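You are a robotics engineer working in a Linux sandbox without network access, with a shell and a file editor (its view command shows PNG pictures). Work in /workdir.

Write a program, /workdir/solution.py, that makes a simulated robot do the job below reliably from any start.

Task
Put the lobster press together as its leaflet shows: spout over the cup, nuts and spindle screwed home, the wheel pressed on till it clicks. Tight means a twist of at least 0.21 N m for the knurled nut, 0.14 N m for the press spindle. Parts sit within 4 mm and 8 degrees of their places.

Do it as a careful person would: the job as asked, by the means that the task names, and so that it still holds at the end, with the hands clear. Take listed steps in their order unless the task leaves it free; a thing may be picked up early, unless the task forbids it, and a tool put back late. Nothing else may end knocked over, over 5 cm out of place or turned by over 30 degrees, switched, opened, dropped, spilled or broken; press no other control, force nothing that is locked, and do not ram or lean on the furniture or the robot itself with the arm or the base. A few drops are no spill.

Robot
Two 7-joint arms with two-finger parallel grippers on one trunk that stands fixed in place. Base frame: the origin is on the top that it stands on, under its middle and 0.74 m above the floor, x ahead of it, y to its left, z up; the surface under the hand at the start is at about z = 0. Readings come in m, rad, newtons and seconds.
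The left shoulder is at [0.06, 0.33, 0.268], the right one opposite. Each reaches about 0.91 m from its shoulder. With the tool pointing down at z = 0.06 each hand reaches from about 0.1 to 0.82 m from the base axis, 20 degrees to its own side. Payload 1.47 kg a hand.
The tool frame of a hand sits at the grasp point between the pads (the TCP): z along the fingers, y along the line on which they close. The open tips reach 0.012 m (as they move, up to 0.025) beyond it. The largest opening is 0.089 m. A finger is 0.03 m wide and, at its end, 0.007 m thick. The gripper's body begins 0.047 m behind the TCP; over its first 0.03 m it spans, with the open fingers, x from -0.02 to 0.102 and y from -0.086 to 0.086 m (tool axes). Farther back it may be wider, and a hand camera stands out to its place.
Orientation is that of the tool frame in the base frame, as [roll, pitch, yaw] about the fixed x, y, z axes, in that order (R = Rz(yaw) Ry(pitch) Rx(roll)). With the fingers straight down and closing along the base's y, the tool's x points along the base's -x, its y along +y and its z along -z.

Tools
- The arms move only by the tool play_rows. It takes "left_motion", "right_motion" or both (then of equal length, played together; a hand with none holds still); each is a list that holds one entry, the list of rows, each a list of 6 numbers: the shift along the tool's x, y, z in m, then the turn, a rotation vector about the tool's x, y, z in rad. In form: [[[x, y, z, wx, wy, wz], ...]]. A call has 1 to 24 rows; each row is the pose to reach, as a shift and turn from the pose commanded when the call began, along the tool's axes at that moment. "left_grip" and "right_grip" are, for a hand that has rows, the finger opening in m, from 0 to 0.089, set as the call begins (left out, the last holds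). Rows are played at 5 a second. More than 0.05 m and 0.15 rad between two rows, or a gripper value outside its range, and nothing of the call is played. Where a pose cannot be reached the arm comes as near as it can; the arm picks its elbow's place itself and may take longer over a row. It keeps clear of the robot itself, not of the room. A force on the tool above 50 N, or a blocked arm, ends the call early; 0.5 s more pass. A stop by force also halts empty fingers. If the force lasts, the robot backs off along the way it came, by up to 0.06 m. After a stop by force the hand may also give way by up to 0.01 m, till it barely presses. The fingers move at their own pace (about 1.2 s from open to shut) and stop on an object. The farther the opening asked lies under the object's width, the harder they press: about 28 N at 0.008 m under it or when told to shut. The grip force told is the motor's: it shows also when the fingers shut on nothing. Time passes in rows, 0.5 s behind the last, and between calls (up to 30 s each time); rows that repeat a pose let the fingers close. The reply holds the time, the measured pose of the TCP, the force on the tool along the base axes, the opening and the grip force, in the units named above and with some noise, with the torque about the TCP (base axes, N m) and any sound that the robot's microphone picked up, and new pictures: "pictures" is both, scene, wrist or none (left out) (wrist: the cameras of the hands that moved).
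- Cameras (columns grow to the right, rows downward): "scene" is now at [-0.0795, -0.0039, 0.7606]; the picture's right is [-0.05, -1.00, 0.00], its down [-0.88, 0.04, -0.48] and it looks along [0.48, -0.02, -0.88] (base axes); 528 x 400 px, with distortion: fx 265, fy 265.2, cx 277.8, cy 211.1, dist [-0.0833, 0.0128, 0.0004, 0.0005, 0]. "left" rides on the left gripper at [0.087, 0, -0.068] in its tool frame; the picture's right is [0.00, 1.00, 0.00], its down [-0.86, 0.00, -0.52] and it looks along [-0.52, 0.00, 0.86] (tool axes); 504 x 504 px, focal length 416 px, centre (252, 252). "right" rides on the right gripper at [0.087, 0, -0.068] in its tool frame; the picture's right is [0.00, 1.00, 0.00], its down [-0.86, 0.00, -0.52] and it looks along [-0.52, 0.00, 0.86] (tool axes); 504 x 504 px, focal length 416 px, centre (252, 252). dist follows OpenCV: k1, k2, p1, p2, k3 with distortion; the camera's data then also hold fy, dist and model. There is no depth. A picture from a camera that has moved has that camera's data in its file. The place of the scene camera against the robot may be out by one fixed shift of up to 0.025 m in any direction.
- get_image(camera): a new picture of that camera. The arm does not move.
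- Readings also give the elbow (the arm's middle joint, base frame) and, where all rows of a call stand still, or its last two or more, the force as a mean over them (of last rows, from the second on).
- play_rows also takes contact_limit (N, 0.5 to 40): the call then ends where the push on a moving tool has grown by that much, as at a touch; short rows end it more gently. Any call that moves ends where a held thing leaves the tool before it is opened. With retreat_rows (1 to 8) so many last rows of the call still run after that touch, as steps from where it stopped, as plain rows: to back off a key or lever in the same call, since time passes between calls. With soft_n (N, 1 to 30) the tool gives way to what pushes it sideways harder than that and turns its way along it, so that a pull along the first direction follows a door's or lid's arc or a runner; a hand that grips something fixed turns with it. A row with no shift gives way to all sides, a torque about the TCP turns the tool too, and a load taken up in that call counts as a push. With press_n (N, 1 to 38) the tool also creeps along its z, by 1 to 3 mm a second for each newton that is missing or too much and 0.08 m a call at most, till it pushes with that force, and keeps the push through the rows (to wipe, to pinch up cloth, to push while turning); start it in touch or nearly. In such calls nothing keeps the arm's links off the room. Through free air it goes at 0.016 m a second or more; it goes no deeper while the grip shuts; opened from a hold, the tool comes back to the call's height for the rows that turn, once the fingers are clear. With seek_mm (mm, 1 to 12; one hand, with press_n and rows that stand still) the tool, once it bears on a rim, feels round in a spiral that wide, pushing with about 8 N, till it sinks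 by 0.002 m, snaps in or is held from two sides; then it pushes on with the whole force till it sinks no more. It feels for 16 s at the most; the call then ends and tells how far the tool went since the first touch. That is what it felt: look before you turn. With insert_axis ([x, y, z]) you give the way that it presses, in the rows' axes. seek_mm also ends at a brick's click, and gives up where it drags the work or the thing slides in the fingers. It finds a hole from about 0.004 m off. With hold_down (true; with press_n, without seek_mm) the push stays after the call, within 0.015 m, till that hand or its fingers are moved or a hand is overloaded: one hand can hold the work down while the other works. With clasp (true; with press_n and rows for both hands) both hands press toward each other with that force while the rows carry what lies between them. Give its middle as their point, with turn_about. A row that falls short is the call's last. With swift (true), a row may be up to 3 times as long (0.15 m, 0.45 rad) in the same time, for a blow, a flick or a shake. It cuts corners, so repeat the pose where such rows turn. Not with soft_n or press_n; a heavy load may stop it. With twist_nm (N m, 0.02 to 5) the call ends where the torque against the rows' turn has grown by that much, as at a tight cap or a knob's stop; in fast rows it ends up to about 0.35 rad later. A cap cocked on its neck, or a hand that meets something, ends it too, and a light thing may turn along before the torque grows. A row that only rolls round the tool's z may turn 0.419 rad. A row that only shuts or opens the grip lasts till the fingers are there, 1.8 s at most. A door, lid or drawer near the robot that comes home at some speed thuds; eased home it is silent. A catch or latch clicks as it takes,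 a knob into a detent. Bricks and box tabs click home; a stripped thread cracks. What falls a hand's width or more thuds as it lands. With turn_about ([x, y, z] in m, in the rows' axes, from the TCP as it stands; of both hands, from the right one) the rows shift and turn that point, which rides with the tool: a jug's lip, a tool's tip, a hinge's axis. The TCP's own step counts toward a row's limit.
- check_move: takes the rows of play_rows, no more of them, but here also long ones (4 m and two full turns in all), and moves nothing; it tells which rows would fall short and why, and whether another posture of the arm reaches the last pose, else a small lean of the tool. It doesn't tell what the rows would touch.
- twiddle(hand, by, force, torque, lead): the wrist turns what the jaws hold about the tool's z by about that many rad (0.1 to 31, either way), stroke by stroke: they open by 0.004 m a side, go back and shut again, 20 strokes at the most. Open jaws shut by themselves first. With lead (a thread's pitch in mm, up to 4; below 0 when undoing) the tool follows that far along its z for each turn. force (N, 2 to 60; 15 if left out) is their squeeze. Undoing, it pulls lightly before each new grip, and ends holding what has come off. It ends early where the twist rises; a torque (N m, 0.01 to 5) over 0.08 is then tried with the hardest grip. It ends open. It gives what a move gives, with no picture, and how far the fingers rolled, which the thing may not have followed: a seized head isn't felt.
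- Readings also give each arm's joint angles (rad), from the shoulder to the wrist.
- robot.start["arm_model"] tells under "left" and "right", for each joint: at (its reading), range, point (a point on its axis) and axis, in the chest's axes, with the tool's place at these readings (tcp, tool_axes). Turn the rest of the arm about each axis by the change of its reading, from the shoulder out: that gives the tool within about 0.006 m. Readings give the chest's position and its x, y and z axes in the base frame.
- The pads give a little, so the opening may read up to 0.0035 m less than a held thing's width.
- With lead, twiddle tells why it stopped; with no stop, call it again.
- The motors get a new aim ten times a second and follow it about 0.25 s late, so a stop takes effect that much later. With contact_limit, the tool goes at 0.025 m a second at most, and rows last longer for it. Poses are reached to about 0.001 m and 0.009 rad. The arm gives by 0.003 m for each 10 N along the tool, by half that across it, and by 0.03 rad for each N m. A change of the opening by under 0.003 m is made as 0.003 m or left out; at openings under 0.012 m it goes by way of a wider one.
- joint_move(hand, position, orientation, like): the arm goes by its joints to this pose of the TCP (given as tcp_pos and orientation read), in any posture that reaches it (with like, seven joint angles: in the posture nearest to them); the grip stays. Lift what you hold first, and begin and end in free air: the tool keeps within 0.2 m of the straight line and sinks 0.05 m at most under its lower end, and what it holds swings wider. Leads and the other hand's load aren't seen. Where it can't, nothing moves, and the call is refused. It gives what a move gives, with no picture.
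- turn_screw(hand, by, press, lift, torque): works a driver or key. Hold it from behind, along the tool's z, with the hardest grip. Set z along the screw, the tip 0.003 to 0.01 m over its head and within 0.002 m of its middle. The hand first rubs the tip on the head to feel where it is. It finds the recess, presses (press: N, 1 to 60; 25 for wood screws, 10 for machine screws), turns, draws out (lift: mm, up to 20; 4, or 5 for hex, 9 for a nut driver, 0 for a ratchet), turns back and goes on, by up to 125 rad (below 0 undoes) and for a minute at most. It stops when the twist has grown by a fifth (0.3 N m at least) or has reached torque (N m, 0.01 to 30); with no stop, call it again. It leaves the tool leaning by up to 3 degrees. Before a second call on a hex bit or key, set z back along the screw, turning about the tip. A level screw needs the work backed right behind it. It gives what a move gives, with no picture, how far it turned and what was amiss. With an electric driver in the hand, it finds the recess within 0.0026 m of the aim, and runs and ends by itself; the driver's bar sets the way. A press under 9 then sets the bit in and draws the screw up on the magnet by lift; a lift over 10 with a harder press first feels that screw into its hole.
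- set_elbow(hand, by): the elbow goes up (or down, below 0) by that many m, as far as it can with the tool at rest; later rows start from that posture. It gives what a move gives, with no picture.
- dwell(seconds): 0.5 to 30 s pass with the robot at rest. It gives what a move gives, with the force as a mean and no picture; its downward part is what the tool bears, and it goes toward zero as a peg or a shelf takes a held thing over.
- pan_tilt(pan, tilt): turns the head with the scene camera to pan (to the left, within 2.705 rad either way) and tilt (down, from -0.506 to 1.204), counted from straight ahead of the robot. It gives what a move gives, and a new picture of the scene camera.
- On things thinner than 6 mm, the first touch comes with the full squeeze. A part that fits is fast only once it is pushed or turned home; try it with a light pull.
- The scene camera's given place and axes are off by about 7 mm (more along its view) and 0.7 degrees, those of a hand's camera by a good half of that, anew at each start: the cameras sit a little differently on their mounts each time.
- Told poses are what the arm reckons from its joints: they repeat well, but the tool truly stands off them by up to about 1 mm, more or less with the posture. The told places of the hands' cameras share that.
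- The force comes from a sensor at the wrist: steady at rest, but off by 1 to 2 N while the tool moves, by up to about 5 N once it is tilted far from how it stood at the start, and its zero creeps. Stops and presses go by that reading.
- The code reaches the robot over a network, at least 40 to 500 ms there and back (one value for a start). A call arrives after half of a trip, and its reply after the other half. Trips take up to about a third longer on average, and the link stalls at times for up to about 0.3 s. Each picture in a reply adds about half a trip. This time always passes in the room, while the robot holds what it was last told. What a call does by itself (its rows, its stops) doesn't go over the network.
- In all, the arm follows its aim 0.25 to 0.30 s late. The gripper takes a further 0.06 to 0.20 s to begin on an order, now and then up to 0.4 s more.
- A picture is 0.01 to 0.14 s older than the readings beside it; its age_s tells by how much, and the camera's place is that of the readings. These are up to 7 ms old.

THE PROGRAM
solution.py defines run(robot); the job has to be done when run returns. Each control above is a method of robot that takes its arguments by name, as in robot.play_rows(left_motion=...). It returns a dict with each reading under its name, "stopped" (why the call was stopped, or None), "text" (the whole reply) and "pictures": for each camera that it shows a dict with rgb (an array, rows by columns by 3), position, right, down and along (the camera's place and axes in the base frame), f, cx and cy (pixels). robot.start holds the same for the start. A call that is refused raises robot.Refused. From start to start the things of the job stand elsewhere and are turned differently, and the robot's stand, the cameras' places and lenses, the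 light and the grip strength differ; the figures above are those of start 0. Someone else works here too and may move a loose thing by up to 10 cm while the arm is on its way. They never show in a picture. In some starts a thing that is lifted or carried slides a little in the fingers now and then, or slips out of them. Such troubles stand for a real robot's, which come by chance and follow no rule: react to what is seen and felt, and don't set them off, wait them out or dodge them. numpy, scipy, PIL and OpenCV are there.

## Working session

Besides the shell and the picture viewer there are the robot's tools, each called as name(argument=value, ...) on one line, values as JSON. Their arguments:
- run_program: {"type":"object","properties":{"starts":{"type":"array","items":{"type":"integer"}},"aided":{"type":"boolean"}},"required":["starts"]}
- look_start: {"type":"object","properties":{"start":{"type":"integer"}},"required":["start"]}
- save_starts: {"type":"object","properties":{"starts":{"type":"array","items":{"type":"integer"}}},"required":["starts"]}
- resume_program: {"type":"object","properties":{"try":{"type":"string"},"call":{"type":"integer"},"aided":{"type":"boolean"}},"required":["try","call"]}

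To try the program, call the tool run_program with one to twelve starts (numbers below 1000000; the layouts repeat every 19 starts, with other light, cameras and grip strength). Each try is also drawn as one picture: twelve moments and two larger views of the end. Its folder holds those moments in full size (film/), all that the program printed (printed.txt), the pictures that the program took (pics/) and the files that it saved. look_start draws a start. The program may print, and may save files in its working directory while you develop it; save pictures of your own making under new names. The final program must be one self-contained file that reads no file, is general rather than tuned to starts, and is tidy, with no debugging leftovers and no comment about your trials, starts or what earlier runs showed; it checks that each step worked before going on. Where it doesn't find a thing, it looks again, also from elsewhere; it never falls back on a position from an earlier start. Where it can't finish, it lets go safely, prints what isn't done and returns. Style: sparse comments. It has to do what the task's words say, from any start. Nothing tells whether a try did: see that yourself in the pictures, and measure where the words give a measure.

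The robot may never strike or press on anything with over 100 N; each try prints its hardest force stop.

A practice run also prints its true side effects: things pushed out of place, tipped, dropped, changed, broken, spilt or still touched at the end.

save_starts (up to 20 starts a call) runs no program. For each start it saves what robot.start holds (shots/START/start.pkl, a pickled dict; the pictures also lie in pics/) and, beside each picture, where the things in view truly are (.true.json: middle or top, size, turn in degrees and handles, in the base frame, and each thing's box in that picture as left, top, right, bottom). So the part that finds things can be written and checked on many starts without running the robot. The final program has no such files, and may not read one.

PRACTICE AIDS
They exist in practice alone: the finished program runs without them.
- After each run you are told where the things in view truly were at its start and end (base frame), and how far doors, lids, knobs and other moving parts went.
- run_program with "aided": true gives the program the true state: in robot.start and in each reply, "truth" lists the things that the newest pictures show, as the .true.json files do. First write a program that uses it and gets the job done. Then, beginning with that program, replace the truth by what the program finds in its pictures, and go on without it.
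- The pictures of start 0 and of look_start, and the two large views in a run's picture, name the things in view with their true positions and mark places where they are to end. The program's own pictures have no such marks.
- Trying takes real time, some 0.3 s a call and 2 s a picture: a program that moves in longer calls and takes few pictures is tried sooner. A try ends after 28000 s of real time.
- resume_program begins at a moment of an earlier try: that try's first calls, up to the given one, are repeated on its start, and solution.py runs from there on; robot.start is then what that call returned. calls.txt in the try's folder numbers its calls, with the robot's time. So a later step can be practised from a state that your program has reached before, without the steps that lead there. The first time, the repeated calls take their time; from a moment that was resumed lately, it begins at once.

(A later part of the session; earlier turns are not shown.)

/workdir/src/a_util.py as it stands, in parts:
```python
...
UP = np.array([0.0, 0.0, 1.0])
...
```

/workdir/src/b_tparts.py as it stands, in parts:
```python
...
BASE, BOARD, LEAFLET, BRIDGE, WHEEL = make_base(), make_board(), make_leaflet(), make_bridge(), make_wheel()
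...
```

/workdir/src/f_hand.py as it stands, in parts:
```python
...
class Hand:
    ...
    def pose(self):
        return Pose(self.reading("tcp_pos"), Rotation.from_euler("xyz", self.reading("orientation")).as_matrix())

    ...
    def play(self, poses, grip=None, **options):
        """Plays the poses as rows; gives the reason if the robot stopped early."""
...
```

```bash
cd /workdir && cat src/e_world.py src/f_hand.py src/g_eyes.py
```

```text
# ---------------------------------------------------------------- what is where

CAMERA = vec(0.087, 0, -0.068)
MAST = Thing(Shape("mast", [Lathe([(0, 0), (57, 0), (57, 100), (0, 100)]), Block((-100, -26, 75), (86, 26, 125)),
                            Tube([(0, 0, 110), (-100, 0, 560), (-100, 0, 760)], 40)], [], math.tau, 8), Pose())
# The room as seen from the press, which is fixed to the bench: side wall, back wall, end of the bench.
SIDE_WALL, BACK_WALL, BENCH_END = -0.595, 0.36, 0.62


class Balls:
    def __init__(self, centres, radii):
        self.centres, self.radii = centres, radii

    def __add__(self, other):
        return Balls(np.concatenate([self.centres, other.centres], -2), np.r_[self.radii, other.radii])

    def at(self, *poses):
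        return Balls(np.array([pose(self.centres) for pose in poses]), self.radii)

    def distance(self, points):
        nearest = 9.0
        for centre, radius in zip(self.centres.reshape(-1, 3), self.radii):
            nearest = np.minimum(nearest, norm(points - centre) - radius)
        return nearest

    def hides(self, points, eye):
        way, offsets = points - eye, self.centres.reshape(-1, 3) - eye
        s = np.clip(way @ offsets.T / (norm(way) ** 2)[:, None], 0, 1)
        return (norm(s[..., None] * way[:, None] - offsets) < self.radii).any(1)


def gripper_balls(gap, fingers=True):
    half, tip = gap / 2 / MM, tip_depth(gap) / MM
    out, back = (np.interp(gap, [0, 0.032, 0.089], v) for v in ([54, 68, 88], [-40, -47, -68]))
    side = [(0, out - 10, back - 3, 14), (0, (out + 30) / 2, (back - 93) / 2, 14), (5, 11, -69, 23), (5, 32, -69, 23),
            (3, 22, -100, 35), (0, 17, -130, 40), (-44, 9, -96, 19), (-44, 9, -112, 19), (0, 12, -172, 44)]
    side += [(x, half + 12, tip - 48, 12) for x in (-5, 5)] + [(0, (half + out) / 2, (tip + back - 51) / 2, 13)]
    if fingers:
        side += [(x, half + 3.25, tip - z, 3.3) for x in (-12.7, -6.3, 0, 6.3, 12.7) for z in (3.3, 9, 16, 24, 33)]
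        side += [(x, half + 7.5, tip - z, 6) for x in (-3, 3) for z in (17, 28, 39)]
    side = np.array(side)
    balls = np.vstack([side, side * [1, -1, 1, 1], [(94, 0, -83, 24), (68, 0, -101, 11), (52, 0, -112, 11)]]) * MM
    return Balls(balls[:, :3], balls[:, 3])


class World:
    def __init__(self):
        self.base = self.board = self.leaflet = None
        self.loose, self.placed = [], []

    def things(self, but=None):
        known = [MAST, self.base, self.board, self.leaflet, *self.placed, *self.loose]
        return [t for t in known if t is not None and t is not but]

    def missing(self, shape):
        return KIT[shape] - sum(t.shape is shape for t in self.loose + self.placed)

    def walls(self, points):
        x, y, z = np.moveaxis(self.base.pose.local(points), -1, 0)
        beyond = np.maximum(np.maximum(BENCH_END - y, z - 0.3), 0.14 - points[..., 0])
        return np.minimum(np.minimum(y - SIDE_WALL, BACK_WALL - x), beyond)

    def clearance(self, balls, but=None, also=()):
        """How far each set of balls stays from everything except the table top, up to 4 cm."""
        points, radii = balls.centres, np.broadcast_to(balls.radii, balls.centres.shape[:-1])
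        room = np.minimum(self.walls(points) - 0.012 - radii, 0.04)
        for thing in self.things(but):
            near = norm(points - thing.middle) < thing.shape.size + radii + 0.04
            if near.any():
                spare = 0.006 if thing.shape is LEAFLET else 0.0
                room[near] = np.minimum(room[near], thing.distance(points[near]) - radii[near] - spare)
        for other in also:
            room = np.minimum(room, other.distance(points) - radii - 0.02)
        return room.min(-1)


# ---------------------------------------------------------------- moving a hand

WIDE = 0.089
CRUISE = 0.125


class Setback(Exception):
    """A step didn't work out and may be tried afresh."""


def glide(a, b, turn=None, pivot=None, step=0.036):
    """Rows from pose a to pose b, easing in and out; with a pivot the way bends round it."""
    quat = Rotation.from_matrix(b.R @ a.R.T).as_quat()
    twist = wrap(2 * math.atan2(quat[2], quat[3]))
    tilt = rotvec(yaw_rot(-twist) @ b.R @ a.R.T)
    turn = twist + math.tau * (turn or 0)
    bend = 0.0 if pivot is None else wrap(math.atan2(*(b.p - pivot)[1::-1]) - math.atan2(*(a.p - pivot)[1::-1]))
    pivot = a.p if pivot is None else pivot
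    first, last = a.p - pivot, yaw_rot(-bend) @ (b.p - pivot)
    length = norm(last - first) + abs(bend) * max(norm(first[:2]), norm(last[:2]))
    count = math.ceil(max(length / step, (abs(turn) + norm(tilt)) / 0.135) + 1e-6)
    pace = np.r_[0.35, 0.7, np.ones(count - 2), 0.65, 0.3] if count > 1 else np.array([0.65, 0.35])
    return [Pose(pivot + yaw_rot(s * bend) @ (first + s * (last - first)), yaw_rot(s * turn) @ rot(s * tilt) @ a.R)
            for s in np.cumsum(pace) / pace.sum()]


class Hand:
    def __init__(self, name, link, world):
        self.name, self.link, self.world = name, link, world
        self.arm = Arm(link.state["arm_model"][name], np.array(link.state["chest position"]))
        self.mount = self.pose.inv() @ told_pose(link.state["pictures"][name])
        self.held, self.other, self.site, self.parked = None, None, None, False

    def reading(self, key):
        return np.array(self.link.state[f"{self.name}_{key}"], float)

    @property
    def pose(self):
        return Pose(self.reading("tcp_pos"), Rotation.from_euler("xyz", self.reading("orientation")).as_matrix())

    @property
    def q(self):
        return self.reading("joint angles")

    @property
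    def gap(self):
        return float(self.reading("finger_gap"))

    def body(self, q=None):
        q = self.q if q is None else q
        links = Balls(self.arm.balls(q[None]), self.arm.radii)
        return links + gripper_balls(WIDE, fingers=False).at(self.arm.tool(q))

    def outline(self, gap=None):
        balls = gripper_balls(self.gap if gap is None else gap)
        if self.held is None:
            return balls
        skin = self.held.pose(self.held.shape.skin[::max(1, len(self.held.shape.skin) // 150)])
        return balls + Balls(skin, np.zeros(len(skin)))

    def play(self, poses, grip=None, **options):
        """Plays the poses as rows; gives the reason if the robot stopped early."""
        for i in range(0, len(poses), 24):
            back = self.pose.inv()
            rows = [[float(x) for x in (*d.p, *rotvec(d.R))] for d in (back @ pose for pose in poses[i:i + 24])]
            motion = {f"{self.name}_motion": [rows]}
            if grip is not None:
                motion[f"{self.name}_grip"] = float(min(grip, WIDE))
            self.parked = False
            stopped = self.link.call("play_rows", **motion, **options).get("stopped")
            if stopped:
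                return stopped
        return None

    def move(self, goal, step=0.03, **options):
        return self.play(glide(self.pose, goal, step=step), **options)

    def settle(self, goal):
        """Moves to the goal and takes out what is left of the error."""
        for _ in range(3):
            self.move(goal)
            shift, turn = self.pose.gap_to(goal)
            if shift < 0.0004 and turn < 0.0025:
                break

    def sink(self, height, step, limit):
        """Goes straight down to a height, or until something pushes back."""
        start = self.pose
        count = max(2, math.ceil((start.p[2] - height) / step))
        return self.play([start.raised((height - start.p[2]) * (i + 1) / count) for i in range(count)], contact_limit=limit)

    def seek(self, force, width):
        return self.play([self.pose] * 4, press_n=force, seek_mm=width, insert_axis=(-UP @ self.pose.R).tolist())

    def relax(self):
        """Gives way to the sideways force on the tool."""
        self.link.call("dwell", seconds=0.5)
        push = self.reading("contact_force") * [1, 1, 0]
        self.move(self.pose.shifted(np.clip(0.00015 * push, -0.002, 0.002) + 0.001 * UP))

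    def grip(self, gap):
        self.play([self.pose], grip=gap)

    def look(self):
        picture = self.link.call("get_image", camera=self.name)["pictures"][self.name]
        view = View(picture, self.pose @ self.mount)
        view.mount_on(self.pose, self.mount, self.gap)
        view.robot = self.other.body() + Balls(self.arm.balls(self.q[None])[:, TRUNK_BALLS], self.arm.radii[TRUNK_BALLS])
        return view

    def elbow_room(self, postures, other=None):
        """The least clearance of the arm's links in each posture, from the room and from the robot itself."""
        centres, radii = self.arm.balls(postures), self.arm.radii
        moving = slice(TRUNK_BALLS.stop, None)
        room = self.world.clearance(Balls(centres[:, moving], radii[moving]), also=[other or self.other.body()])
        room = np.minimum(room, (centres[:, moving, 2] - radii[moving]).min(1) - 0.02)
        room = np.minimum(room, (self.world.walls(centres[:, 4:9] + UP) - radii[4:9]).min(1) + 0.005)
        p, R = self.arm.tools(postures)
        hand = gripper_balls(0.06, fingers=False)
        near = np.concatenate([centres[:, WRIST_BALLS], hand.centres @ R.transpose(0, 2, 1) + p[:, None]], 1)
        apart = norm(near[:, :, None] - centres[:, None, :13]) - radii[:13] - np.r_[radii[WRIST_BALLS], hand.radii][:, None]
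        return np.minimum(room, apart.min((1, 2)) - 0.01)

    def posture_for(self, pose, other=None):
        """A roomy, relaxed posture that reaches the pose, with its cost."""
        postures = self.arm.postures(pose)
        if not len(postures):
            return None, math.inf
        room, slack = self.elbow_room(postures, other), self.arm.slack(postures)
        cost = 0.3 * np.abs(postures[:, 2]) + 40 * (0.04 - room) + 3 * np.maximum(0.45 - slack, 0)
        cost[(room < 0.005) | (slack < 0.08)] = math.inf
        return postures[cost.argmin()], cost.min()

    def ways(self, start, goal):
        """Candidate ways to the goal as (rise, crossing, descent), the shortest first."""
        top = max(start.p[2], goal.p[2])
        for height in (None, top, top + 0.06, top + 0.13, top + 0.22):
            a, b = (x if height is None else x.raised(height - x.p[2]) for x in (start, goal))
            rise, descent = (glide(x, y) if norm(x.p - y.p) > 0.002 else [] for x, y in ((start, a), (b, goal)))
            for pivot in (None, self.arm.foot):
                for crossing in sorted((glide(a, b, turn, pivot) for turn in (0, -1, 1)), key=len)[:2]:
                    yield rise, crossing, descent

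    def route(self, q, goal, onward=(), gap=None):
        """Rows that take the hand from posture q to the goal, clear of everything, such that it can go onward."""
        start, outline, other = self.pose, self.outline(gap), self.other.body()
        onward = [p for a, b in zip([goal, *onward], onward) for p in glide(a, b)]
        ends = outline.at(start, goal)
        end_room = self.world.clearance(ends, also=[other]).min()
        floor = min(CRUISE, ends.centres[..., 2].min() - 0.005) if norm((goal.p - start.p)[:2]) < 0.08 else CRUISE
        first = self.elbow_room(q[None])[0]
        for rise, crossing, descent in self.ways(start, goal):
            rows = rise + crossing + descent
            balls = outline.at(*rows)
            across = slice(len(rise), len(rise) + len(crossing))
            if balls.centres[across, :, 2].min() < floor:
                continue
            room = self.world.clearance(balls, also=[other])
            if room[across].min() < np.clip(end_room - 0.002, 0.008, 0.022) or room.min() < min(end_room - 0.002, 0.003):
                continue
            postures = self.arm.follow(q, rows + onward)
            if postures is not None and self.elbow_room(postures).min() >= min(first - 0.002, 0.004):
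                return rows
        return None

    def regroup(self, goal, onward, gap):
        """Swings the elbow, with the hand in place, to a posture from which there is a route."""
        pose, q, outline = self.pose, self.q, self.outline()
        for posture in sorted(self.arm.postures(pose), key=lambda p: abs(p[2]) + 0.3 * abs(p[2] - q[2])):
            between = np.linspace(q, posture, 12)
            hands = outline.at(*(self.arm.tool(p) for p in between))
            if (np.abs(posture - q).max() > 2.2 or self.elbow_room(between).min() < min(0.008, self.elbow_room(q[None])[0])
                    or self.world.clearance(hands).min() < 0.02 or hands.centres[..., 2].min() < 0.08
                    or self.route(posture, goal, onward, gap) is None):
                continue
            if self.link.attempt("joint_move", hand=self.name, position=pose.p.tolist(), like=posture.tolist(),
                                 orientation=self.reading("orientation").tolist()):
                return self.route(self.q, goal, onward, gap)
        return None

    def travel(self, goal, onward=(), grip=None, detour=True):
        gap = None if grip is None else max(grip, self.gap)
        rows = self.route(self.q, goal, onward, gap) or self.regroup(goal, onward, gap)
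        if rows is None and detour:
            self.park()
            return self.travel(goal, onward, grip, detour=False)
        if rows is None:
            raise Setback("no clear way for the arm")
        stopped = self.play(rows, grip=grip)
        if stopped or self.pose.gap_to(goal)[0] > 0.01:
            raise Setback(stopped or "the arm fell short")

    def parking(self):
        """Poses out of the other arm's way."""
        x, y = self.world.base.pose.p[:2]
        side = self.arm.side
        for out in (0.42, 0.36, 0.3):
            aside = max(y + SIDE_WALL + 0.17, side * max(side * y + out, out))
            ahead = math.sqrt(max(0.42 ** 2 - (aside - self.arm.foot[1]) ** 2, 0.2 ** 2))
            for yaw in (1.6, -1.6, 2.4, -2.4):
                yield Pose((self.arm.foot[0] + ahead, aside, 0.41), tool_down(side * yaw))

    def parked_body(self):
        q = None if self.parked else self.posture_for(next(self.parking()), MAST)[0]
        return self.body(q)

    def park(self):
        if self.parked:
            return
        for pose in sorted(self.parking(), key=lambda p: self.pose.gap_to(p)[1] - 40 * self.arm.side * p.p[1]):
            try:
                self.travel(pose, detour=False)
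                self.parked = True
                return
            except Setback:
                continue


class Link:
    """The robot's controls, with the newest of every reading."""

    def __init__(self, robot):
        self.robot, self.state = robot, dict(robot.start)

    def call(self, control, **arguments):
        reply = getattr(self.robot, control)(**arguments)
        self.state.update(reply)
        return reply

    def attempt(self, control, **arguments):
        try:
            return self.call(control, **arguments)
        except self.robot.Refused:
            return None


# ---------------------------------------------------------------- finding things

ON_TABLE = vec(0.004, 0.004, 0.0007, 0.002, 0.002, 0.04)


FINGER_EDGES = [[(15, 46.4, 11.5), (15, 50.4, 11.5)], [(12, 44.4, 11.2), (-11, 44.4, 11.2)],
                [(-14.05, 44.4, 8.2), (-14.05, 44.4, -8.8)], [(15, 52.2, 10), (15, 52.2, -4)]]
FINGERS = Shape("fingers", [Tube([(0, 0, -60), (0, 0, -61)], 0.1)],
                [np.array(edge) * [1, side, 1] for edge in FINGER_EDGES for side in (-1, 1)], math.tau, 1)


def mount_by_fingers(views, mount):
    """Shifts the camera so that the wide-open fingers are where all the pictures show them."""
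    lens = copy.copy(views[0])
    lens.pose = mount
    field = np.mean([v.field / np.sqrt(norm(v.field)[..., None] + 1e-9) for v in views], 0)
    field = cv2.GaussianBlur(field.astype(np.float32), (0, 0), 1.2)
    points, along = (np.vstack(x) for x in zip(*FINGERS.creases))
    tx, ty = unit(lens.project(points + 1e-4 * along) - lens.project(points)).T
    across, deep = np.arange(-13, 13.1, 0.5) * MM, np.arange(-12, 12.1, 1.0) * MM
    shifts = np.stack(np.meshgrid(across, across, deep), -1).reshape(-1, 3) @ mount.R.T
    scores = []
    for some in np.array_split(shifts, 16):
        found = sample(field, lens.project(points - some[:, None]))
        scores.append(found[..., 0] @ (ty * ty - tx * tx) - found[..., 1] @ (2 * tx * ty))
    return mount.shifted(shifts[np.concatenate(scores).argmax()])


def calibrate(views, base, mount):
    """Fits the camera's mount and the base's pose together, to the fingers and the base as seen from several sides."""
    loose = vec(0.004, 0.004, 0.004, 0.006, 0.006, 0.006, 0.02, 0.02, 0.0005, 0.001, 0.001, 0.03)
    x = np.zeros(12)
    near = [copy.copy(v) for v in views]
    for view in near:
        view.free = view.frame

    def posed(x):
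        d = x * loose
        camera = nudged(mount, vec(0, 0, 0), d[:6])
        for view, twin in zip(views, near):
            view.pose, twin.pose = view.tool @ camera, camera
        return camera, [nudged(base, base.p, d[6:])] * len(views) + [Pose()] * len(near)

    for spread in (6, 4.5, 3, 2, 1.5, 1.2, 1, 0.8, 0.7):
        pose = posed(x)[1][0]
        traces = [Trace(v, BASE, pose, math.ceil(2.2 * spread + 1), v.cover) for v in views]
        traces += [Trace(v, FINGERS, Pose(), 3) for v in near]
        slopes = [[t.shift(p) / 0.01 for t, p in zip(traces, posed(x + 0.01 * e)[1])] for e in np.eye(12)]
        x = settle(traces, [np.stack(s, 1) for s in zip(*slopes)], x, [spread] * 3)
    camera, poses = posed(x)
    scores = [t.weight @ t.support(p) / (t.weight.sum() + 2) for t, p in zip(traces, poses)]
    return camera, Thing(BASE, poses[0], min(min(scores[:len(views)]), max(scores[len(views):])))


def vantage(target, distance, yaw, lean=0.0):
    """The tool pose that puts the target in the open part of the hand camera's picture."""
    R = tool_down(yaw, lean)
    return Pose(target - R @ (CAMERA + distance * vec(-0.39, 0, 0.92)), R)


class Eyes:
    def __init__(self, link, world, hands):
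        self.link, self.world, self.hands = link, world, hands

    def overview(self, picture):
        view = View(picture, told_pose(picture))
        view.robot = self.hands[0].body() + self.hands[1].body()
        return view

    def find_press(self):
        """Finds the base and the leaflet with the head camera."""
        picture = self.link.state["pictures"]["scene"]
        for pan, tilt in ((0, 1.05), (-0.4, 1.0), (0.4, 1.0), (0, 0.8), (None, None)):
            view = self.overview(picture)
            rests = [Pose(R=yaw_rot(a)) for a in np.arange(-0.36, 0.37, 0.06)]
            hunch = sweep(view, BASE, rests, vec(0.4, 0, 0), 0.45, view.free)[0]
            if hunch.score > 0.38:
                base = fit([view], BASE, hunch.pose, vec(0.01, 0.01, 0.015, 0.005, 0.005, 0.05), 3, [view.robot])
                rests = [Pose(UP * base.pose.p[2], yaw_rot(base.pose.yaw + a)) for a in np.arange(-0.3, 0.31, 0.03)]
                hunches = sweep(view, LEAFLET, rests, base.pose((0.15, 0, 0)), 0.2, view.free, count=4)
                leaflet = max((fit([view], LEAFLET, h.pose, vec(0.01, 0.01, 0.002, 0.002, 0.002, 0.03), 3, [view.robot])
                               for h in hunches), key=lambda t: t.score)
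                if leaflet.score > 0.4:
                    for thing in (base, leaflet):
                        thing.pose = Pose(thing.pose.p * [1, 1, 0], yaw_rot(thing.pose.yaw))
                    self.world.base, self.world.leaflet = base, leaflet
                    return
            if pan is not None:
                picture = self.link.call("pan_tilt", pan=pan, tilt=tilt)["pictures"]["scene"]
        raise Setback("the press is not in sight")

    def visit(self, hand, poses):
        """Takes a picture from the first of the poses that the hand can get to."""
        hand.other.park()
        for detour in (False, True):
            for pose in poses:
                if self.world.clearance(hand.outline().at(pose))[0] < 0.03 or hand.posture_for(pose)[1] > 2.5:
                    continue
                try:
                    hand.travel(pose, grip=WIDE, detour=detour)
                    return hand.look()
                except Setback:
                    continue
        return None

    def calibrate(self, hand):
        world, views, yaws = self.world, [], []
        target = world.base.pose((-0.025, 0, 0.03))
        for turn in range(4):
            if len(views) == 3:
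                break
            now = hand.pose.yaw + math.pi
            free = [a for a in np.arange(0, math.tau, 0.26) if all(abs(wrap(a - b)) > 1.4 for b in yaws)]
            free.sort(key=lambda a: abs(wrap(a - now)))
            view = self.visit(hand, [vantage(target, d, a) for a in free for d in (0.4, 0.46)])
            if view is not None:
                view.cover = [view.robot, world.leaflet]
                views.append(view)
                yaws.append(view.tool.yaw + math.pi)
        if len(views) < 2:
            raise Setback("the press can't be looked at")
        mount = mount_by_fingers(views, hand.mount)
        for view in views:
            view.mount_on(view.tool, mount, view.gap)
        rests = [Pose(R=yaw_rot(world.base.pose.yaw + a)) for a in (-0.04, -0.02, 0, 0.02, 0.04)]
        found = [sweep(v, BASE, rests, world.base.pose.p, 0.07, v.free, slack=4)[0].pose for v in views]
        mount, base = calibrate(views, Pose(np.median([f.p for f in found], 0), world.base.pose.R), mount)
        if base.score < 0.5:
            raise Setback("the press doesn't look as expected")
        hand.mount, hand.site = mount, base.pose
        level = Pose(base.pose.p * [1, 1, 0], yaw_rot(base.pose.yaw))
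        world.leaflet.pose = level @ world.base.pose.inv() @ world.leaflet.pose
        world.base.pose = level
        return views

    def confirm(self, part, views):
        loose = ON_TABLE.copy()
        if part.shape is WHEEL:
            loose[2:5] = 0.003, 0.08, 0.08
        found = fit(views, part.shape, part.pose, loose, 8 if len(views) == 1 else 3)
        log("   fit", (found.pose.p - part.pose.p) * 1000, found.score)
        part.pose = found.pose

    def check_hold(self, hand):
        view, held = hand.look(), hand.held
        pad = hand.pose((0, 0, 0.015))
        found = fit([view], held.shape, hand.pose @ held.pose, vec(0.001, 0.0003, 0.001, 0.003, 0.003, 0.003), 4,
                    frame=hand.pose.R, about=pad)
        free = fit([view], held.shape, found.pose, vec(0.003, 0.001, 0.003, 0.02, 0.05, 0.02), 4, frame=hand.pose.R, about=pad)
        for f in (found, free):
            d = hand.pose.inv() @ f.pose
            log("   inhand", (d.p - held.pose.p) * 1000, rotvec(d.R @ held.pose.R.T) * 1000, f.score, view.n)
        held.pose = hand.pose.inv() @ found.pose
```

```bash
cd /workdir && cat src/h_grasp.py src/j_job.py; for f in dev/hooks.py dev/aid.py dev/p_phys.py dev/p_r1.py dev/offline.py dev/all.py dev/viz.py dev/build.sh dev/blob.sh dev/pnp.py; do echo "#### $f"; cat $f; done
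```

```text
# ---------------------------------------------------------------- choosing a grasp

# Cost, point between the pads, width there and how far the tips reach past that point (mm).
HOLDS = {
    CUP: [(0, (0, 0, 20), 42, 10), (0.6, (0, 0, 26), 42, 5)],
    POT: [(0, (0, y, 50), 6, 14) for y in (-43.3, 43.3)],
    BASKET: [(0, (0, 0, 74), 82, 7)] + [(0.8, (0, y, 74), 6, 7) for y in (-38.3, 38.3)],
    RAM: [(0, (0, 0, 89), 27.8, 11)],
    FOOT: [(0, (0, 0, 10), 31.8, 6), (0.7, (0, 0, 14), 31.8, 3.5)],
    COLUMN: [(0, (0, 0, 88), 22.4, 10)],
    BRIDGE: [(abs(x) / 30, (x, 0, 10), 30, 6.5) for x in (0, -22, 22, -45, 45)],
    NUT: [(0, (0, 0, 10), 29, 6.5), (0.7, (0, 0, 13), 29, 3)],
    SPINDLE: [(0, (0, 0, 35.5), 27.6, 4.5)],
    WHEEL: [(0, (0, 0, 17), 23.8, 3.5)],
}
SPINS = np.arange(36) * math.tau / 36


class Grasp:
    """A tool pose in the part's frame; spinning it about the part's axis by any of `spins` is as good."""

    def __init__(self, cost, tool, width, lean, spins):
        self.cost, self.tool, self.width, self.lean, self.spins = cost, tool, width, lean, spins

    def on(self, pose, spin):
        return pose @ Pose(R=yaw_rot(spin)) @ self.tool


def grasps(shape, leans):
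    spins = {POT: [0.0], BRIDGE: [0.0, math.pi]}.get(shape, SPINS)
    found = []
    for cost, point, width, past in HOLDS[shape]:
        for lean in leans:
            R = tool_down(0, lean)
            spot = vec(9 * MM * np.sign(lean), 0, tip_depth(width * MM) - past * MM)
            tool = Pose(vec(*point) * MM - R @ spot, R)
            for turn in SPINS[::2] if shape is POT else [0.0]:
                price = cost + (0.8 + 1.2 * abs(lean) if lean else 0)
                found.append(Grasp(price, Pose(R=yaw_rot(turn)) @ tool, width * MM, lean, spins))
    return sorted(found, key=lambda g: g.cost)


class Plan:
    def __init__(self, cost, hand, part, grasp, take, leave):
        self.cost, self.hand, self.part, self.grasp = cost, hand, part, grasp
        (self.spin, self.opening), (self.end_spin, self.release) = take, leave

    @property
    def tool(self):
        return self.grasp.on(self.part.pose, self.spin)


def backed(tool, distance):
    """The tool drawn back: along its fingers for the first bit, then upward."""
    first = min(distance, 0.03)
    return tool.shifted(-first * tool.axis + (distance - first) * UP)


class Planner:
    def __init__(self, world, hands):
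        self.world, self.hands = world, hands

    def stances(self, part, pose, grasp, but):
        """(cost, tool pose, spin, opening) for each way in which the gripper fits round the part there."""
        spins = [s for s in grasp.spins if grasp.on(pose, s).axis[2] < -0.35]
        if not spins:
            return []
        tools, itself, found = [grasp.on(pose, s) for s in spins], Thing(part.shape, pose), {}
        for play, price in ((0.007, 0.0), (0.0032, 0.5)):
            opening = min(grasp.width + 2 * play + (0.004 if grasp.width < 0.01 else 0), WIDE)
            balls = gripper_balls(opening)
            sink = tip_depth(grasp.width) - tip_depth(opening)
            stages = [balls.at(*(backed(t, d) for t in tools)) for d in (-sink, 0.015, 0.03, 0.06, 0.1)]
            room = np.min([self.world.clearance(s, but=but) for s in stages], 0)
            own = (itself.distance(stages[0].centres) - balls.radii).min(1)
            table = (stages[0].centres[..., 2] - balls.radii).min(1)
            for i in np.flatnonzero((room > 0.0008) & (own > 0.0008) & (table > 0.0012)):
                cost = price + 0.9 * max(0, 1 - room[i] / 0.003) + 0.5 * max(0, 1 - room[i] / 0.015)
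                if i not in found or cost < found[i][0]:
                    found[i] = cost, tools[i], spins[i], opening
        return list(found.values())

    def easiest(self, hand, stances, wish, other):
        """The cheapest stance that the arm can take, both at the part and above it."""
        best = math.inf, None
        for cost, tool, spin, opening in sorted(((c + wish(t), t, *rest) for c, t, *rest in stances), key=lambda s: s[0]):
            if cost >= best[0] - 0.15:
                break
            if not 0.13 < norm((tool.p - 0.25 * tool.axis - hand.arm.foot)[:2]) < 0.8:
                continue
            q, strain = hand.posture_for(tool, other)
            if cost + strain < best[0]:
                above = hand.arm.follow(q, [backed(tool, d) for d in (0.03, 0.08, 0.14)])
                if above is not None and hand.elbow_room(above, other).min() > 0.005:
                    best = cost + strain, (spin, opening)
        return best

    def plan(self, part, goal, leans, hands=None, limit=math.inf):
        """The best way to take the part and leave it at the goal, or None."""
        best = None
        bodies = {h: h.other.parked_body() for h in hands or self.hands}
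        for grasp in grasps(part.shape, leans):
            if grasp.cost > limit:
                break
            takes = self.stances(part, part.pose, grasp, part)
            leaves = takes and self.stances(part, goal, grasp, part)
            for hand in bodies if leaves else ():
                reach = norm((part.pose.p - hand.arm.foot)[:2])
                cost = grasp.cost + 0.15 * hand.parked + 2.5 * max(0.0, reach - 0.45)
                if cost + min(t[0] for t in takes) + min(t[0] for t in leaves) > limit:
                    continue
                extra, take = self.easiest(hand, takes, lambda t: 0.06 * hand.pose.gap_to(t)[1], bodies[hand])
                if cost + extra > limit or take is None:
                    continue
                first = grasp.on(part.pose, take[0])
                more, leave = self.easiest(hand, leaves, lambda t: 0.06 * first.gap_to(t)[1], bodies[hand])
                if cost + extra + more < limit:
                    limit = cost + extra + more
                    best = Plan(limit, hand, part, grasp, take, leave)
        return best


# ---------------------------------------------------------------- the job

class Step:
    """A part's place on the base; it starts to engage `lead` above it and is let go of `drop` above it (mm)."""

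    def __init__(self, shape, place, lead, yaw=0.0, drop=0, pitch=0.0, torque=0.0):
        self.shape, self.place = shape, Pose(vec(*place) * MM, yaw_rot(yaw))
        self.lead, self.drop, self.pitch, self.torque = lead * MM, drop * MM, pitch, torque


STEPS = [Step(CUP, (-82, 0, 20), 5.5), Step(POT, (0, 0, 20), 5.5, math.pi), Step(BASKET, (0, 0, 24), 62),
         Step(RAM, (0, 0, 28), 78),
         *(Step(FOOT, (0, y, 20), 148, drop=88) for y in (80, -80)),
         *(Step(COLUMN, (0, y, 38), 130) for y in (80, -80)),
         Step(BRIDGE, (0, 0, 138), 30, math.pi / 2),
         *(Step(NUT, (0, y, 156), 12, pitch=1.5, torque=0.3) for y in (80, -80)),
         Step(SPINDLE, (0, 0, 127.8), 28, pitch=3.0, torque=0.2), Step(WHEEL, (0, 0, 170.2), 15.5)]


class Job:
    def __init__(self, robot):
        self.link, self.world = Link(robot), World()
        self.hands = [Hand(name, self.link, self.world) for name in HANDS]
        self.hands[0].other, self.hands[1].other = self.hands[1], self.hands[0]
        self.eyes, self.planner = Eyes(self.link, self.world, self.hands), Planner(self.world, self.hands)

    def take(self, plan):
        hand, part = plan.hand, plan.part
        hand.other.park()
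        hand.travel(backed(plan.tool, 0.11), [backed(plan.tool, 0.03), plan.tool], grip=plan.opening)
        views = [hand.look()]
        self.eyes.confirm(part, views)
        hand.move(backed(plan.tool, 0.04))
        views.append(hand.look())
        self.eyes.confirm(part, views)
        hand.move(backed(plan.tool, 0.012))
        if hand.move(plan.tool, step=0.004, contact_limit=5) and hand.pose.gap_to(plan.tool)[0] > 0.003:
            raise Setback("the fingers met something")
        hand.grip(0.0)
        if abs(hand.gap - plan.grasp.width) > 0.003:
            raise Setback("the fingers missed the part")
        held, planned = hand.pose.inv() @ part.pose, plan.tool.inv() @ part.pose
        held.p[1] = planned.p[1]
        hand.held = Thing(part.shape, held)
        self.world.loose.remove(part)
        hand.move(hand.pose.raised(0.04), step=0.012)

    def aligned(self, hand, goal):
        """The tool pose, near the present one, that puts the held part at the goal."""
        now, shape = hand.pose @ hand.held.pose, hand.held.shape
        R = swing(now.axis, goal.axis)
        if shape in (POT, BRIDGE):
            turn = Pose(R=goal.R @ (R @ now.R).T).yaw
            R = yaw_rot((turn + shape.period / 2) % shape.period - shape.period / 2) @ R
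        return Pose(goal.p, R @ now.R) @ hand.held.pose.inv()

    def bring(self, plan, step):
        """Carries the part to just above its place; gives the tool pose at which it will be seated."""
        hand = plan.hand
        goal = hand.site @ step.place
        end = plan.grasp.on(goal, plan.end_spin)
        hand.travel(end.raised(step.lead + 0.03), [end.raised(step.drop)])
        self.eyes.check_hold(hand)
        end = self.aligned(hand, goal)
        hand.move(end.raised(step.lead + 0.012))
        hand.settle(end.raised(step.lead + 0.004))
        return end

    def slide_on(self, hand, step, end):
        entered = end.raised(max(step.lead - 0.01, -0.003))
        hand.sink(entered.p[2], 0.002, 6)
        note(hand, "entered", end)
        if hand.pose.p[2] > end.p[2] + step.lead - 0.0035:
            hand.seek(8, 3)
            note(hand, "sought", end)
        if hand.pose.p[2] > end.p[2] + step.lead - 0.0035:
            raise Setback("the part doesn't go on")
        target = end.p[2] + step.drop
        for _ in range(4):
            if hand.pose.p[2] < target + 0.0015:
                break
            if hand.pose.p[2] > target + 0.008:
                hand.sink(target + 0.005, 0.005, 9)
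                note(hand, "slid", end)
            if hand.pose.p[2] < target + 0.008:
                hand.sink(target - (0 if step.drop else 0.003), 0.002, 7)
                note(hand, "seated", end)
                break
            hand.relax()

    def let_go(self, hand, opening):
        hand.grip(opening)
        hand.held = None
        hand.move(backed(hand.pose, 0.075), step=0.02)
#### dev/hooks.py


# ---- dev hooks
import pickle, time
_T0=time.process_time()
def log(*a): print(*[np.round(x,4).tolist() if isinstance(x,np.ndarray) else (round(float(x),4) if isinstance(x,(float,np.floating)) else x) for x in a])
_look=Hand.look; _n=[0]
def _look2(self,*a,**k):
    v=_look(self,*a,**k); st=self.link.state; _n[0]+=1; v.n=_n[0]
    pickle.dump(dict(st['pictures'][self.name],truth=st.get('truth'),hand=self.name,mount=(self.mount.p,self.mount.R),
        held=self.held and (self.held.shape.name,self.held.pose.p,self.held.pose.R),
        state={k:v for k,v in st.items() if k not in('pictures','truth')}),open(f'v{_n[0]:03d}.pkl','wb'))
    return v
Hand.look=_look2
_call=Link.call; _c=[0]
def _call2(self,control,**k):
    _c[0]+=1
    try: r=_call(self,control,**k)
    except self.robot.Refused as e:
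        log('  REFUSED',_c[0],control,str(e)[:150]); raise
    if control not in('play_rows','get_image') or r.get('stopped'): log('  call',_c[0],control,'t',self.state['clock'],str(r.get('stopped'))[:160])
    return r
Link.call=_call2
def note(hand,tag,end=None):
    s=hand.link.state; t=s.get('text','')
    log('   ',tag,'#',_c[0],'t',s['clock'],None if end is None else ((hand.pose.p-end.p)*1000).round(1),None if end is None else (rotvec(hand.pose.R@end.R.T)*1000).round(),'F',hand.reading('contact_force'),'T',hand.reading('torque'),'gap',hand.gap,extra(t))
def extra(t): return [l for l in t.split('\n') if not l.startswith(('left_','right_','clock','chest','head pan','left joints','right joints'))]
def snap(job,**more):
    w=job.world; P=lambda p:(p.p,p.R); T=lambda t:t and (t.shape.name,P(t.pose))
    pickle.dump(dict(arm=job.link.state['arm_model'],base=T(w.base),board=T(w.board),leaflet=T(w.leaflet),loose=[T(t) for t in w.loose],placed=[T(t) for t in w.placed],
      hands=[(P(h.mount),h.site and P(h.site),T(h.held),h.parked) for h in job.hands],more=more),open(f's{_c[0]:03d}.pkl','wb'))
def restore(robot,blob):
    import base64; d=pickle.loads(base64.b64decode(blob)); S={s.name:s for s in [*KIT,BASE,BOARD,LEAFLET]}; T=lambda t:t and Thing(S[t[0]],Pose(*t[1]))
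    robot.start['arm_model']=d['arm']; robot.start['pictures']={h:robot.get_image(camera=h)['pictures'][h] for h in HANDS}
    job=Job(robot); w=job.world; w.base,w.board,w.leaflet=T(d['base']),T(d['board']),T(d['leaflet']); w.loose=[T(t) for t in d['loose']]; w.placed=[T(t) for t in d['placed']]
    for h,(m,s,held,p) in zip(job.hands,d['hands']): h.mount,h.site,h.held,h.parked=Pose(*m),s and Pose(*s),T(held),p
    return job,d['more']
#### dev/aid.py

TN={'juice pot':POT,'strainer basket':BASKET,'press ram':RAM,'sauce cup':CUP,'column foot':FOOT,'fluted column':COLUMN,'press bridge':BRIDGE,'knurled nut':NUT,'press spindle':SPINDLE,'hand wheel':WHEEL,'parts board':BOARD}
def from_truth(t):
    sh=TN[t['name']]; yaw=math.radians(t['yaw'])+(-math.pi/2 if sh is POT else math.pi/2 if sh is BOARD else 0)
    p=vec(*t['centre'][:2],t['foot_top_z'][0])
    if sh is POT: p-=0.015*heading(yaw)
    return Thing(sh,Pose(p,yaw_rot(yaw)))
def setup_old(robot):
    link=Link(robot); world=World(); hands=[Hand(n,link,world) for n in HANDS]
    hands[0].other,hands[1].other=hands[1],hands[0]
    return link,world,hands,Eyes(link,world,hands),Planner(world,hands)
#### dev/p_phys.py

def fetch(job,step):
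    goal=(job.world.base.pose@step.place).raised(step.drop); t0=time.process_time()
    plans=[job.planner.plan(p,goal,[0] if step.pitch else [0,.35,-.35,-.6,.6]) for p in job.world.loose if p.shape is step.shape]
    plan=min((p for p in plans if p),key=lambda p:p.cost)
    log('==',step.shape.name,plan.hand.name,'cost',plan.cost,'lean',plan.grasp.lean,'#',_c[0]); snap(job)
    job.take(plan); end=job.bring(plan,step); note(plan.hand,'above',end); snap(job,end=(end.p,end.R),hand=plan.hand.name)
    return plan,end
def run(robot):
    job=Job(robot); world,eyes=job.world,job.eyes; eyes.find_press()
    T=[from_truth(t) for t in robot.start['truth'] if t['name'] in TN]
    world.board=[t for t in T if t.shape is BOARD][0]; world.loose=[t for t in T if t.shape is not BOARD]
    for hand in job.hands[::-1]: eyes.calibrate(hand); log(hand.name,hand.site.p,hand.site.yaw)
    for step in STEPS:
        plan,end=fetch(job,step); hand=plan.hand
        if step.pitch: break
        job.slide_on(hand,step,end); job.let_go(hand,plan.release)
        goal=hand.site@step.place
        v=hand.look(); f=fit([v],step.shape,goal,vec(.002,.002,.002,.01,.01,.03),4,[world.base,*world.placed]); log('   placed',(f.pose.p-goal.p)*1000,f.score,f.seen)
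        world.placed.append(Thing(step.shape,goal))
    hand.sink(end.p[2],0.001,5); note(hand,'down',end); snap(job,end=(end.p,end.R),hand=plan.hand.name)
    for i in range(3):
        job.link.call('twiddle',hand=hand.name,by=20.0,lead=1.5,torque=0.3); note(hand,'twiddle',end)
        hand.look(); log([t for t in job.link.state['truth'] if 'nut' in t['name']])
#### dev/p_r1.py

def fetch(job,step):
    goal=(job.world.base.pose@step.place).raised(step.drop); t0=time.process_time()
    plans=[job.planner.plan(p,goal,[0] if step.pitch or step.shape is WHEEL else [0,.35,-.35,-.6,.6]) for p in job.world.loose if p.shape is step.shape]
    plan=min((p for p in plans if p),key=lambda p:p.cost)
    log('==',step.shape.name,plan.hand.name,'cost',plan.cost,'lean',plan.grasp.lean,'#',_c[0]); snap(job)
    job.take(plan); end=job.bring(plan,step); note(plan.hand,'above',end); snap(job,end=(end.p,end.R),hand=plan.hand.name)
    return plan,end

def tr(job,hand,name): hand.look(); log('      truth',[(t['centre'],t['yaw'],t.get('tilt')) for t in job.link.state['truth'] if name in t['name'] and t['centre'][2]>0.1])

def run(robot):
    job,m=restore(robot,BLOB); world=job.world; hand=job.hands[1]; hand.held=None
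    world.placed.append(Thing(SPINDLE,world.base.pose@STEPS[11].place))
    [t for t in world.loose if t.shape is WHEEL][0].pose.p[2]=0.002
    for step in STEPS[12:]:
        plan,end=fetch(job,step); hand=plan.hand
        hand.sink(end.p[2],0.001,5); note(hand,'down',end); snap(job,end=(end.p,end.R),hand=plan.hand.name); tr(job,hand,step.shape.name)
        for f in (6,10,14,18,22,26):
            hand.play([hand.pose]*8,press_n=f); note(hand,f'press {f}',end); tr(job,hand,'wheel')
        p=hand.pose
        r=hand.play([p.raised(0.0005*i) for i in range(1,20)],contact_limit=5); note(hand,'pull',end); tr(job,hand,'wheel')
        log({k:v for k,v in job.link.state.items() if 'left' not in k and 'right' not in k and k not in('pictures','truth','arm_model','text')})
        job.let_go(hand,plan.release); world.placed.append(Thing(step.shape,world.base.pose@step.place))
#### dev/offline.py
import base64
exec(open('/workdir/dev/hooks.py').read())
class Fake:
    class Refused(Exception): pass
    def __init__(s,start,state=None):
        s.start=pk(f'/workdir/shots/{start}/start.pkl'); s.pics=s.start['pictures']
        if state: s.start.update(state)
    def get_image(s,camera): return {'pictures':s.pics}
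def offline(snapf,start,viewf=None):
    r=Fake(start,viewf and pk(viewf)['state']); return restore(r,base64.b64encode(open(snapf,'rb').read()))
#### dev/all.py
exec(open('/workdir/dev/viz.py').read())
for _f in sorted(glob.glob('/workdir/src/*.py')): exec(compile(open(_f).read(),_f,'exec'),globals())
TN={'juice pot':'pot','strainer basket':'basket','press ram':'ram','sauce cup':'cup','column foot':'foot','fluted column':'column','press bridge':'bridge','knurled nut':'nut','press spindle':'spindle','hand wheel':'wheel','lobster press leaflet':'leaflet','parts board':'board'}
def truth_of(i):
    seen={}
    for c in ['scene','left','right']:
        for t in json.load(open(f'/workdir/shots/{i}/pics/000_{c}.true.json'))['things']: seen[(t['name'],tuple(t['centre']))]=t
    return list(seen.values())
#### dev/viz.py
import pickle,time,sys,json,glob,os
def load(files):
    for f in files: exec(open('/workdir/src/'+f).read(),globals())
def pk(f): return pickle.load(open(f,'rb'))
def view_of(f,hand,mount=None):
    c=pk(f); s=c['state']
    tool=Pose(s[hand+'_tcp_pos'],Rotation.from_euler('xyz',s[hand+'_orientation']).as_matrix())
    mount=mount or tool.inv()@told_pose(c); v=View(c,tool@mount); v.mount_on(tool,mount,s[hand+'_finger_gap']); v.told=told_pose(c); v.cover=[]; v.truth=c.get('truth'); return v
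def overlay(v,things,sc=2,crop=None,size=400,mask=False,gamma=0.8):
    if crop is not None:
        uv=v.project(crop.pose(crop.shape.skin)); c=(uv.min(0)+uv.max(0))/2; half=min(np.ptp(uv,axis=0).max()*0.6+6,252)
        sc=size/2/half; M=np.array([[-sc,0,size/2+sc*c[0]],[0,-sc,size/2+sc*c[1]]]); dim=(size,size)
    else:
        h,w=v.rgb.shape[:2]; dim=(int(w*sc),int(h*sc))
        M=np.array([[-sc,0,dim[0]-sc/2],[0,-sc,dim[1]-sc/2]]) if v.tool is not None else np.array([[sc,0,0],[0,sc,0.]])
    src=(255*(v.rgb[:,:,::-1]/255.)**gamma).astype(np.uint8)
    if mask: src[v.free==0]=src[v.free==0]//2+np.array([80,0,0],np.uint8)
    im=cv2.warpAffine(src,M,dim,flags=cv2.INTER_CUBIC)
    for t in things:
        tr=Trace(v,t.shape,t.pose,3)
        if not len(tr.uv): continue
        s=tr.support(t.pose); U=tr.uv@M[:,:2].T+M[:,2]
        for p,q in zip(U,s): cv2.circle(im,(int(p[0]*16),int(p[1]*16)),14,(0,255,0) if q>0.4 else (0,0,255),-1,cv2.LINE_AA,4)
        cv2.putText(im,f'{t.shape.name} {t.score:.2f}',(3,14) if crop is not None else tuple(U.min(0).astype(int)),0,0.45,(255,255,0),1)
    return im
def montage(ims,ncol,name='tmp/a.png'):
    ims=list(ims); H=max(i.shape[0] for i in ims); W=max(i.shape[1] for i in ims)
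    ims=[cv2.copyMakeBorder(i,0,H-i.shape[0],0,W-i.shape[1],0) for i in ims]
    while len(ims)%ncol: ims.append(ims[0]*0)
    cv2.imwrite('/workdir/'+name,np.vstack([np.hstack(ims[i:i+ncol]) for i in range(0,len(ims),ncol)]))
#### dev/build.sh
#!/bin/bash
# usage: build.sh [extra files]
cd /workdir; cat src/*.py "$@" > solution.py; python -c "import ast;ast.parse(open('solution.py').read())"; wc -l solution.py
#### dev/blob.sh
#!/bin/bash
echo "BLOB='$(base64 -w0 $1)'" > /workdir/tmp/blob.py
#### dev/pnp.py
def getview(f,mount=None):
    c=pk(f)
    if mount is None and norm(c['mount'][0])>0.05: mount=Pose(*c['mount'])
    v=view_of(f,c['hand'],mount); v.hand=c['hand']; v.f_=f; v.state=c['state']; v.held=c.get('held'); return v
_a=math.asin(0.5168); NOM=Pose(vec(0.087,0,-0.068),np.array([[0,1,0],[-math.cos(_a),0,-math.sin(_a)],[-math.sin(_a),0,math.cos(_a)]]).T)
SH={s.name:s for s in KIT}
```

```bash
cd /workdir && sed -i 's/Step(SPINDLE, (0, 0, 127.8), 28, pitch=3.0/Step(SPINDLE, (0, 0, 127.8), 28, pitch=1.5/' src/j_job.py && python - <<'E'
s=open('dev/p_r1.py').read()
s=s.replace("[0] if step.pitch or step.shape is WHEEL else","[0] if step.pitch else")
s=s.replace("hand.play([hand.pose]*8,press_n=f)","hand.play([hand.pose]*8,press_n=f,insert_axis=(-UP@hand.pose.R).tolist())")
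open('dev/p_r1.py','w').write(s)
E
dev/blob.sh runs/013_start0/s082.pkl; dev/build.sh dev/hooks.py dev/aid.py tmp/blob.py dev/p_r1.py; tail -5 runs/013_start0/calls.txt | cut -c1-200; ls runs; ls runs/013_start0
```

```text
1474 solution.py
310 886.3 s get_image
311 925.6 s twiddle
312 925.9 s get_image
313 927.1 s play_rows
314 929.1 s play_rows
002_start1
003_start1
004_start1
005_start16
006_start2
007_start4
008_start0
008_start1
009_start0
010_start3
010_start7
011_start0
012_start0
013_start0
014_start0
calls.txt
film
film.png
pics
printed.txt
s006.pkl
s021.pkl
s022.pkl
s067.pkl
s081.pkl
s082.pkl
solution.py
v001.pkl
v002.pkl
v003.pkl
v004.pkl
v005.pkl
v006.pkl
v007.pkl
v008.pkl
v009.pkl
v010.pkl
v011.pkl
v012.pkl
v013.pkl
v014.pkl
v015.pkl
v016.pkl
v017.pkl
v018.pkl
v019.pkl
v020.pkl
v021.pkl
v022.pkl
v023.pkl
v024.pkl
v025.pkl
```

resume_program(try="013_start0", call=314, aided=true)

```text
start 0: the program ran to its end; ended at 987 s after 34 calls; force stops 0; side effects: none; picture: runs/015_start0/film.png
truly, at the start (base frame, m): juice pot middle [0.39, 0.245, 0.033], turned -28.0 degrees; strainer basket middle [0.463, 0.413, 0.041], turned -158.0 degrees; press ram middle [0.278, 0.39, 0.049], turned -132.0 degrees; sauce cup middle [0.149, 0.093, 0.016], turned 6.0 degrees; column foot middle [0.392, -0.283, 0.017], turned -138.0 degrees; fluted column middle [0.415, -0.142, 0.058], turned -91.0 degrees; column foot middle [0.219, 0.099, 0.009], turned 83.0 degrees; fluted column middle [0.413, -0.202, 0.058], turned -91.0 degrees; press bridge middle [0.173, -0.17, 0.009], turned -85.0 degrees; knurled nut middle [0.253, -0.055, 0.013], turned 127.0 degrees; knurled nut middle [0.55, -0.223, 0.013], turned 85.0 degrees; press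 spindle middle [0.468, -0.053, 0.029], turned -169.0 degrees; hand wheel middle [0.268, -0.368, 0.015], turned -25.0 degrees; lobster press leaflet middle [0.619, 0.095, 0.133], turned -87.0 degrees; parts board middle [0.333, -0.22, 0.019], turned -91.0 degrees
truly, at the end (base frame, m): juice pot middle [0.371, 0.054, 0.053], turned -91.0 degrees; strainer basket middle [0.385, 0.053, 0.065], turned -170.0 degrees; press ram middle [0.385, 0.053, 0.077], turned -129.0 degrees; sauce cup middle [0.304, 0.055, 0.036], turned 10.0 degrees; column foot middle [0.386, -0.026, 0.029], turned -134.0 degrees; fluted column middle [0.385, 0.134, 0.088], turned -90.0 degrees; column foot middle [0.386, 0.134, 0.029], turned 76.0 degrees; fluted column middle [0.387, -0.026, 0.088], turned -90.0 degrees; press bridge middle [0.386, 0.054, 0.147], turned -90.0 degrees; knurled nut middle [0.386, 0.134, 0.168], turned 168.0 degrees; knurled nut middle [0.386, -0.026, 0.175], turned 162.0 degrees; press spindle middle [0.386, 0.054, 0.157], turned 168.0 degrees; hand wheel middle [0.386, 0.054, 0.185], turned -30.0 degrees; lobster press leaflet middle [0.619, 0.095, 0.133], turned -87.0 degrees; parts board middle [0.333, -0.22, 0.019], turned -91.0 degrees
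== wheel right cost 1.8604 lean 0.35 # 0
   fit [-0.4889, 3.1114, -1.6883] 0.8056
   fit [-0.2334, -0.1698, -0.5014] 0.7223
   inhand [0.5901, -0.0711, -1.1083] [-0.0035, 4.8742, -2.9819] 0.6042 3
   inhand [0.7803, -0.0322, -1.2457] [-2.3068, 9.9699, -9.052] 0.6322 3
    above # 14 t 955.0 [-0.0, 0.6, 18.7] [-2.0, 3.0, 2.0] F [-0.1, -1.5, -1.1] T [0.21, 0.01, -0.11] gap 0.0241 []
    down # 15 t 959.7 [-0.0, 0.4, 1.1] [-2.0, 3.0, 2.0] F [-0.3, -2.5, 1.7] T [0.23, 0.02, -0.09] gap 0.0241 []
      truth [([0.386, 0.054, 0.186], -30.0, 0)]
    press 6 # 17 t 962.5 [0.2, 0.5, 1.1] [-2.0, 3.0, 2.0] F [-2.1, -4.5, 5.2] T [0.2, 0.02, -0.1] gap 0.0241 []
      truth [([0.386, 0.054, 0.186], -30.0, 0)]
    press 10 # 19 t 965.4 [0.4, 0.4, 1.0] [-2.0, 3.0, 4.0] F [-3.0, -3.6, 9.1] T [0.14, 0.03, -0.09] gap 0.0241 []
      truth [([0.386, 0.054, 0.186], -30.0, 0)]
    press 14 # 21 t 968.3 [0.4, 0.4, 0.9] [-0.0, 2.0, 1.0] F [-2.8, -4.0, 12.7] T [0.11, 0.05, -0.11] gap 0.0241 []
      truth [([0.386, 0.054, 0.186], -30.0, 0)]
    press 18 # 23 t 971.3 [0.7, -0.0, -0.3] [-0.0, 2.0, 3.0] F [-4.3, -4.9, 16.8] T [0.06, 0.08, -0.09] gap 0.0241 []
      truth [([0.387, 0.054, 0.186], -30.0, 0)]
    press 22 # 25 t 974.2 [0.8, -0.0, -0.4] [-0.0, 2.0, 3.0] F [-6.1, -6.0, 21.1] T [0.03, 0.09, -0.1] gap 0.0241 []
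      truth [([0.387, 0.054, 0.186], -30.0, 0)]
    press 26 # 27 t 977.1 [0.5, -0.3, -1.8] [-1.0, 4.0, 2.0] F [-8.1, -8.8, 24.3] T [-0.03, 0.11, -0.09] gap 0.0241 ['heard: snap']
      truth [([0.386, 0.054, 0.185], -30.0, 0)]
    pull # 29 t 982.2 [0.4, -0.3, -1.8] [-2.0, 3.0, 2.0] F [-0.8, -4.0, 5.5] T [0.16, -0.04, -0.07] gap 0.0241 []
      truth [([0.386, 0.054, 0.185], -30.0, 0)]
{'stopped': None, 'clock': 982.2, 'chest position': [-0.0001, 0.0, 0.2681], 'chest axes': [[1.0, 0.0, 0.0001], [0.0, 1.0, 0.0], [-0.0001, 0.0, 1.0]], 'head pan, tilt': [-0.049, 1.075], 'taken': '', 'heard': 'snap'}
```

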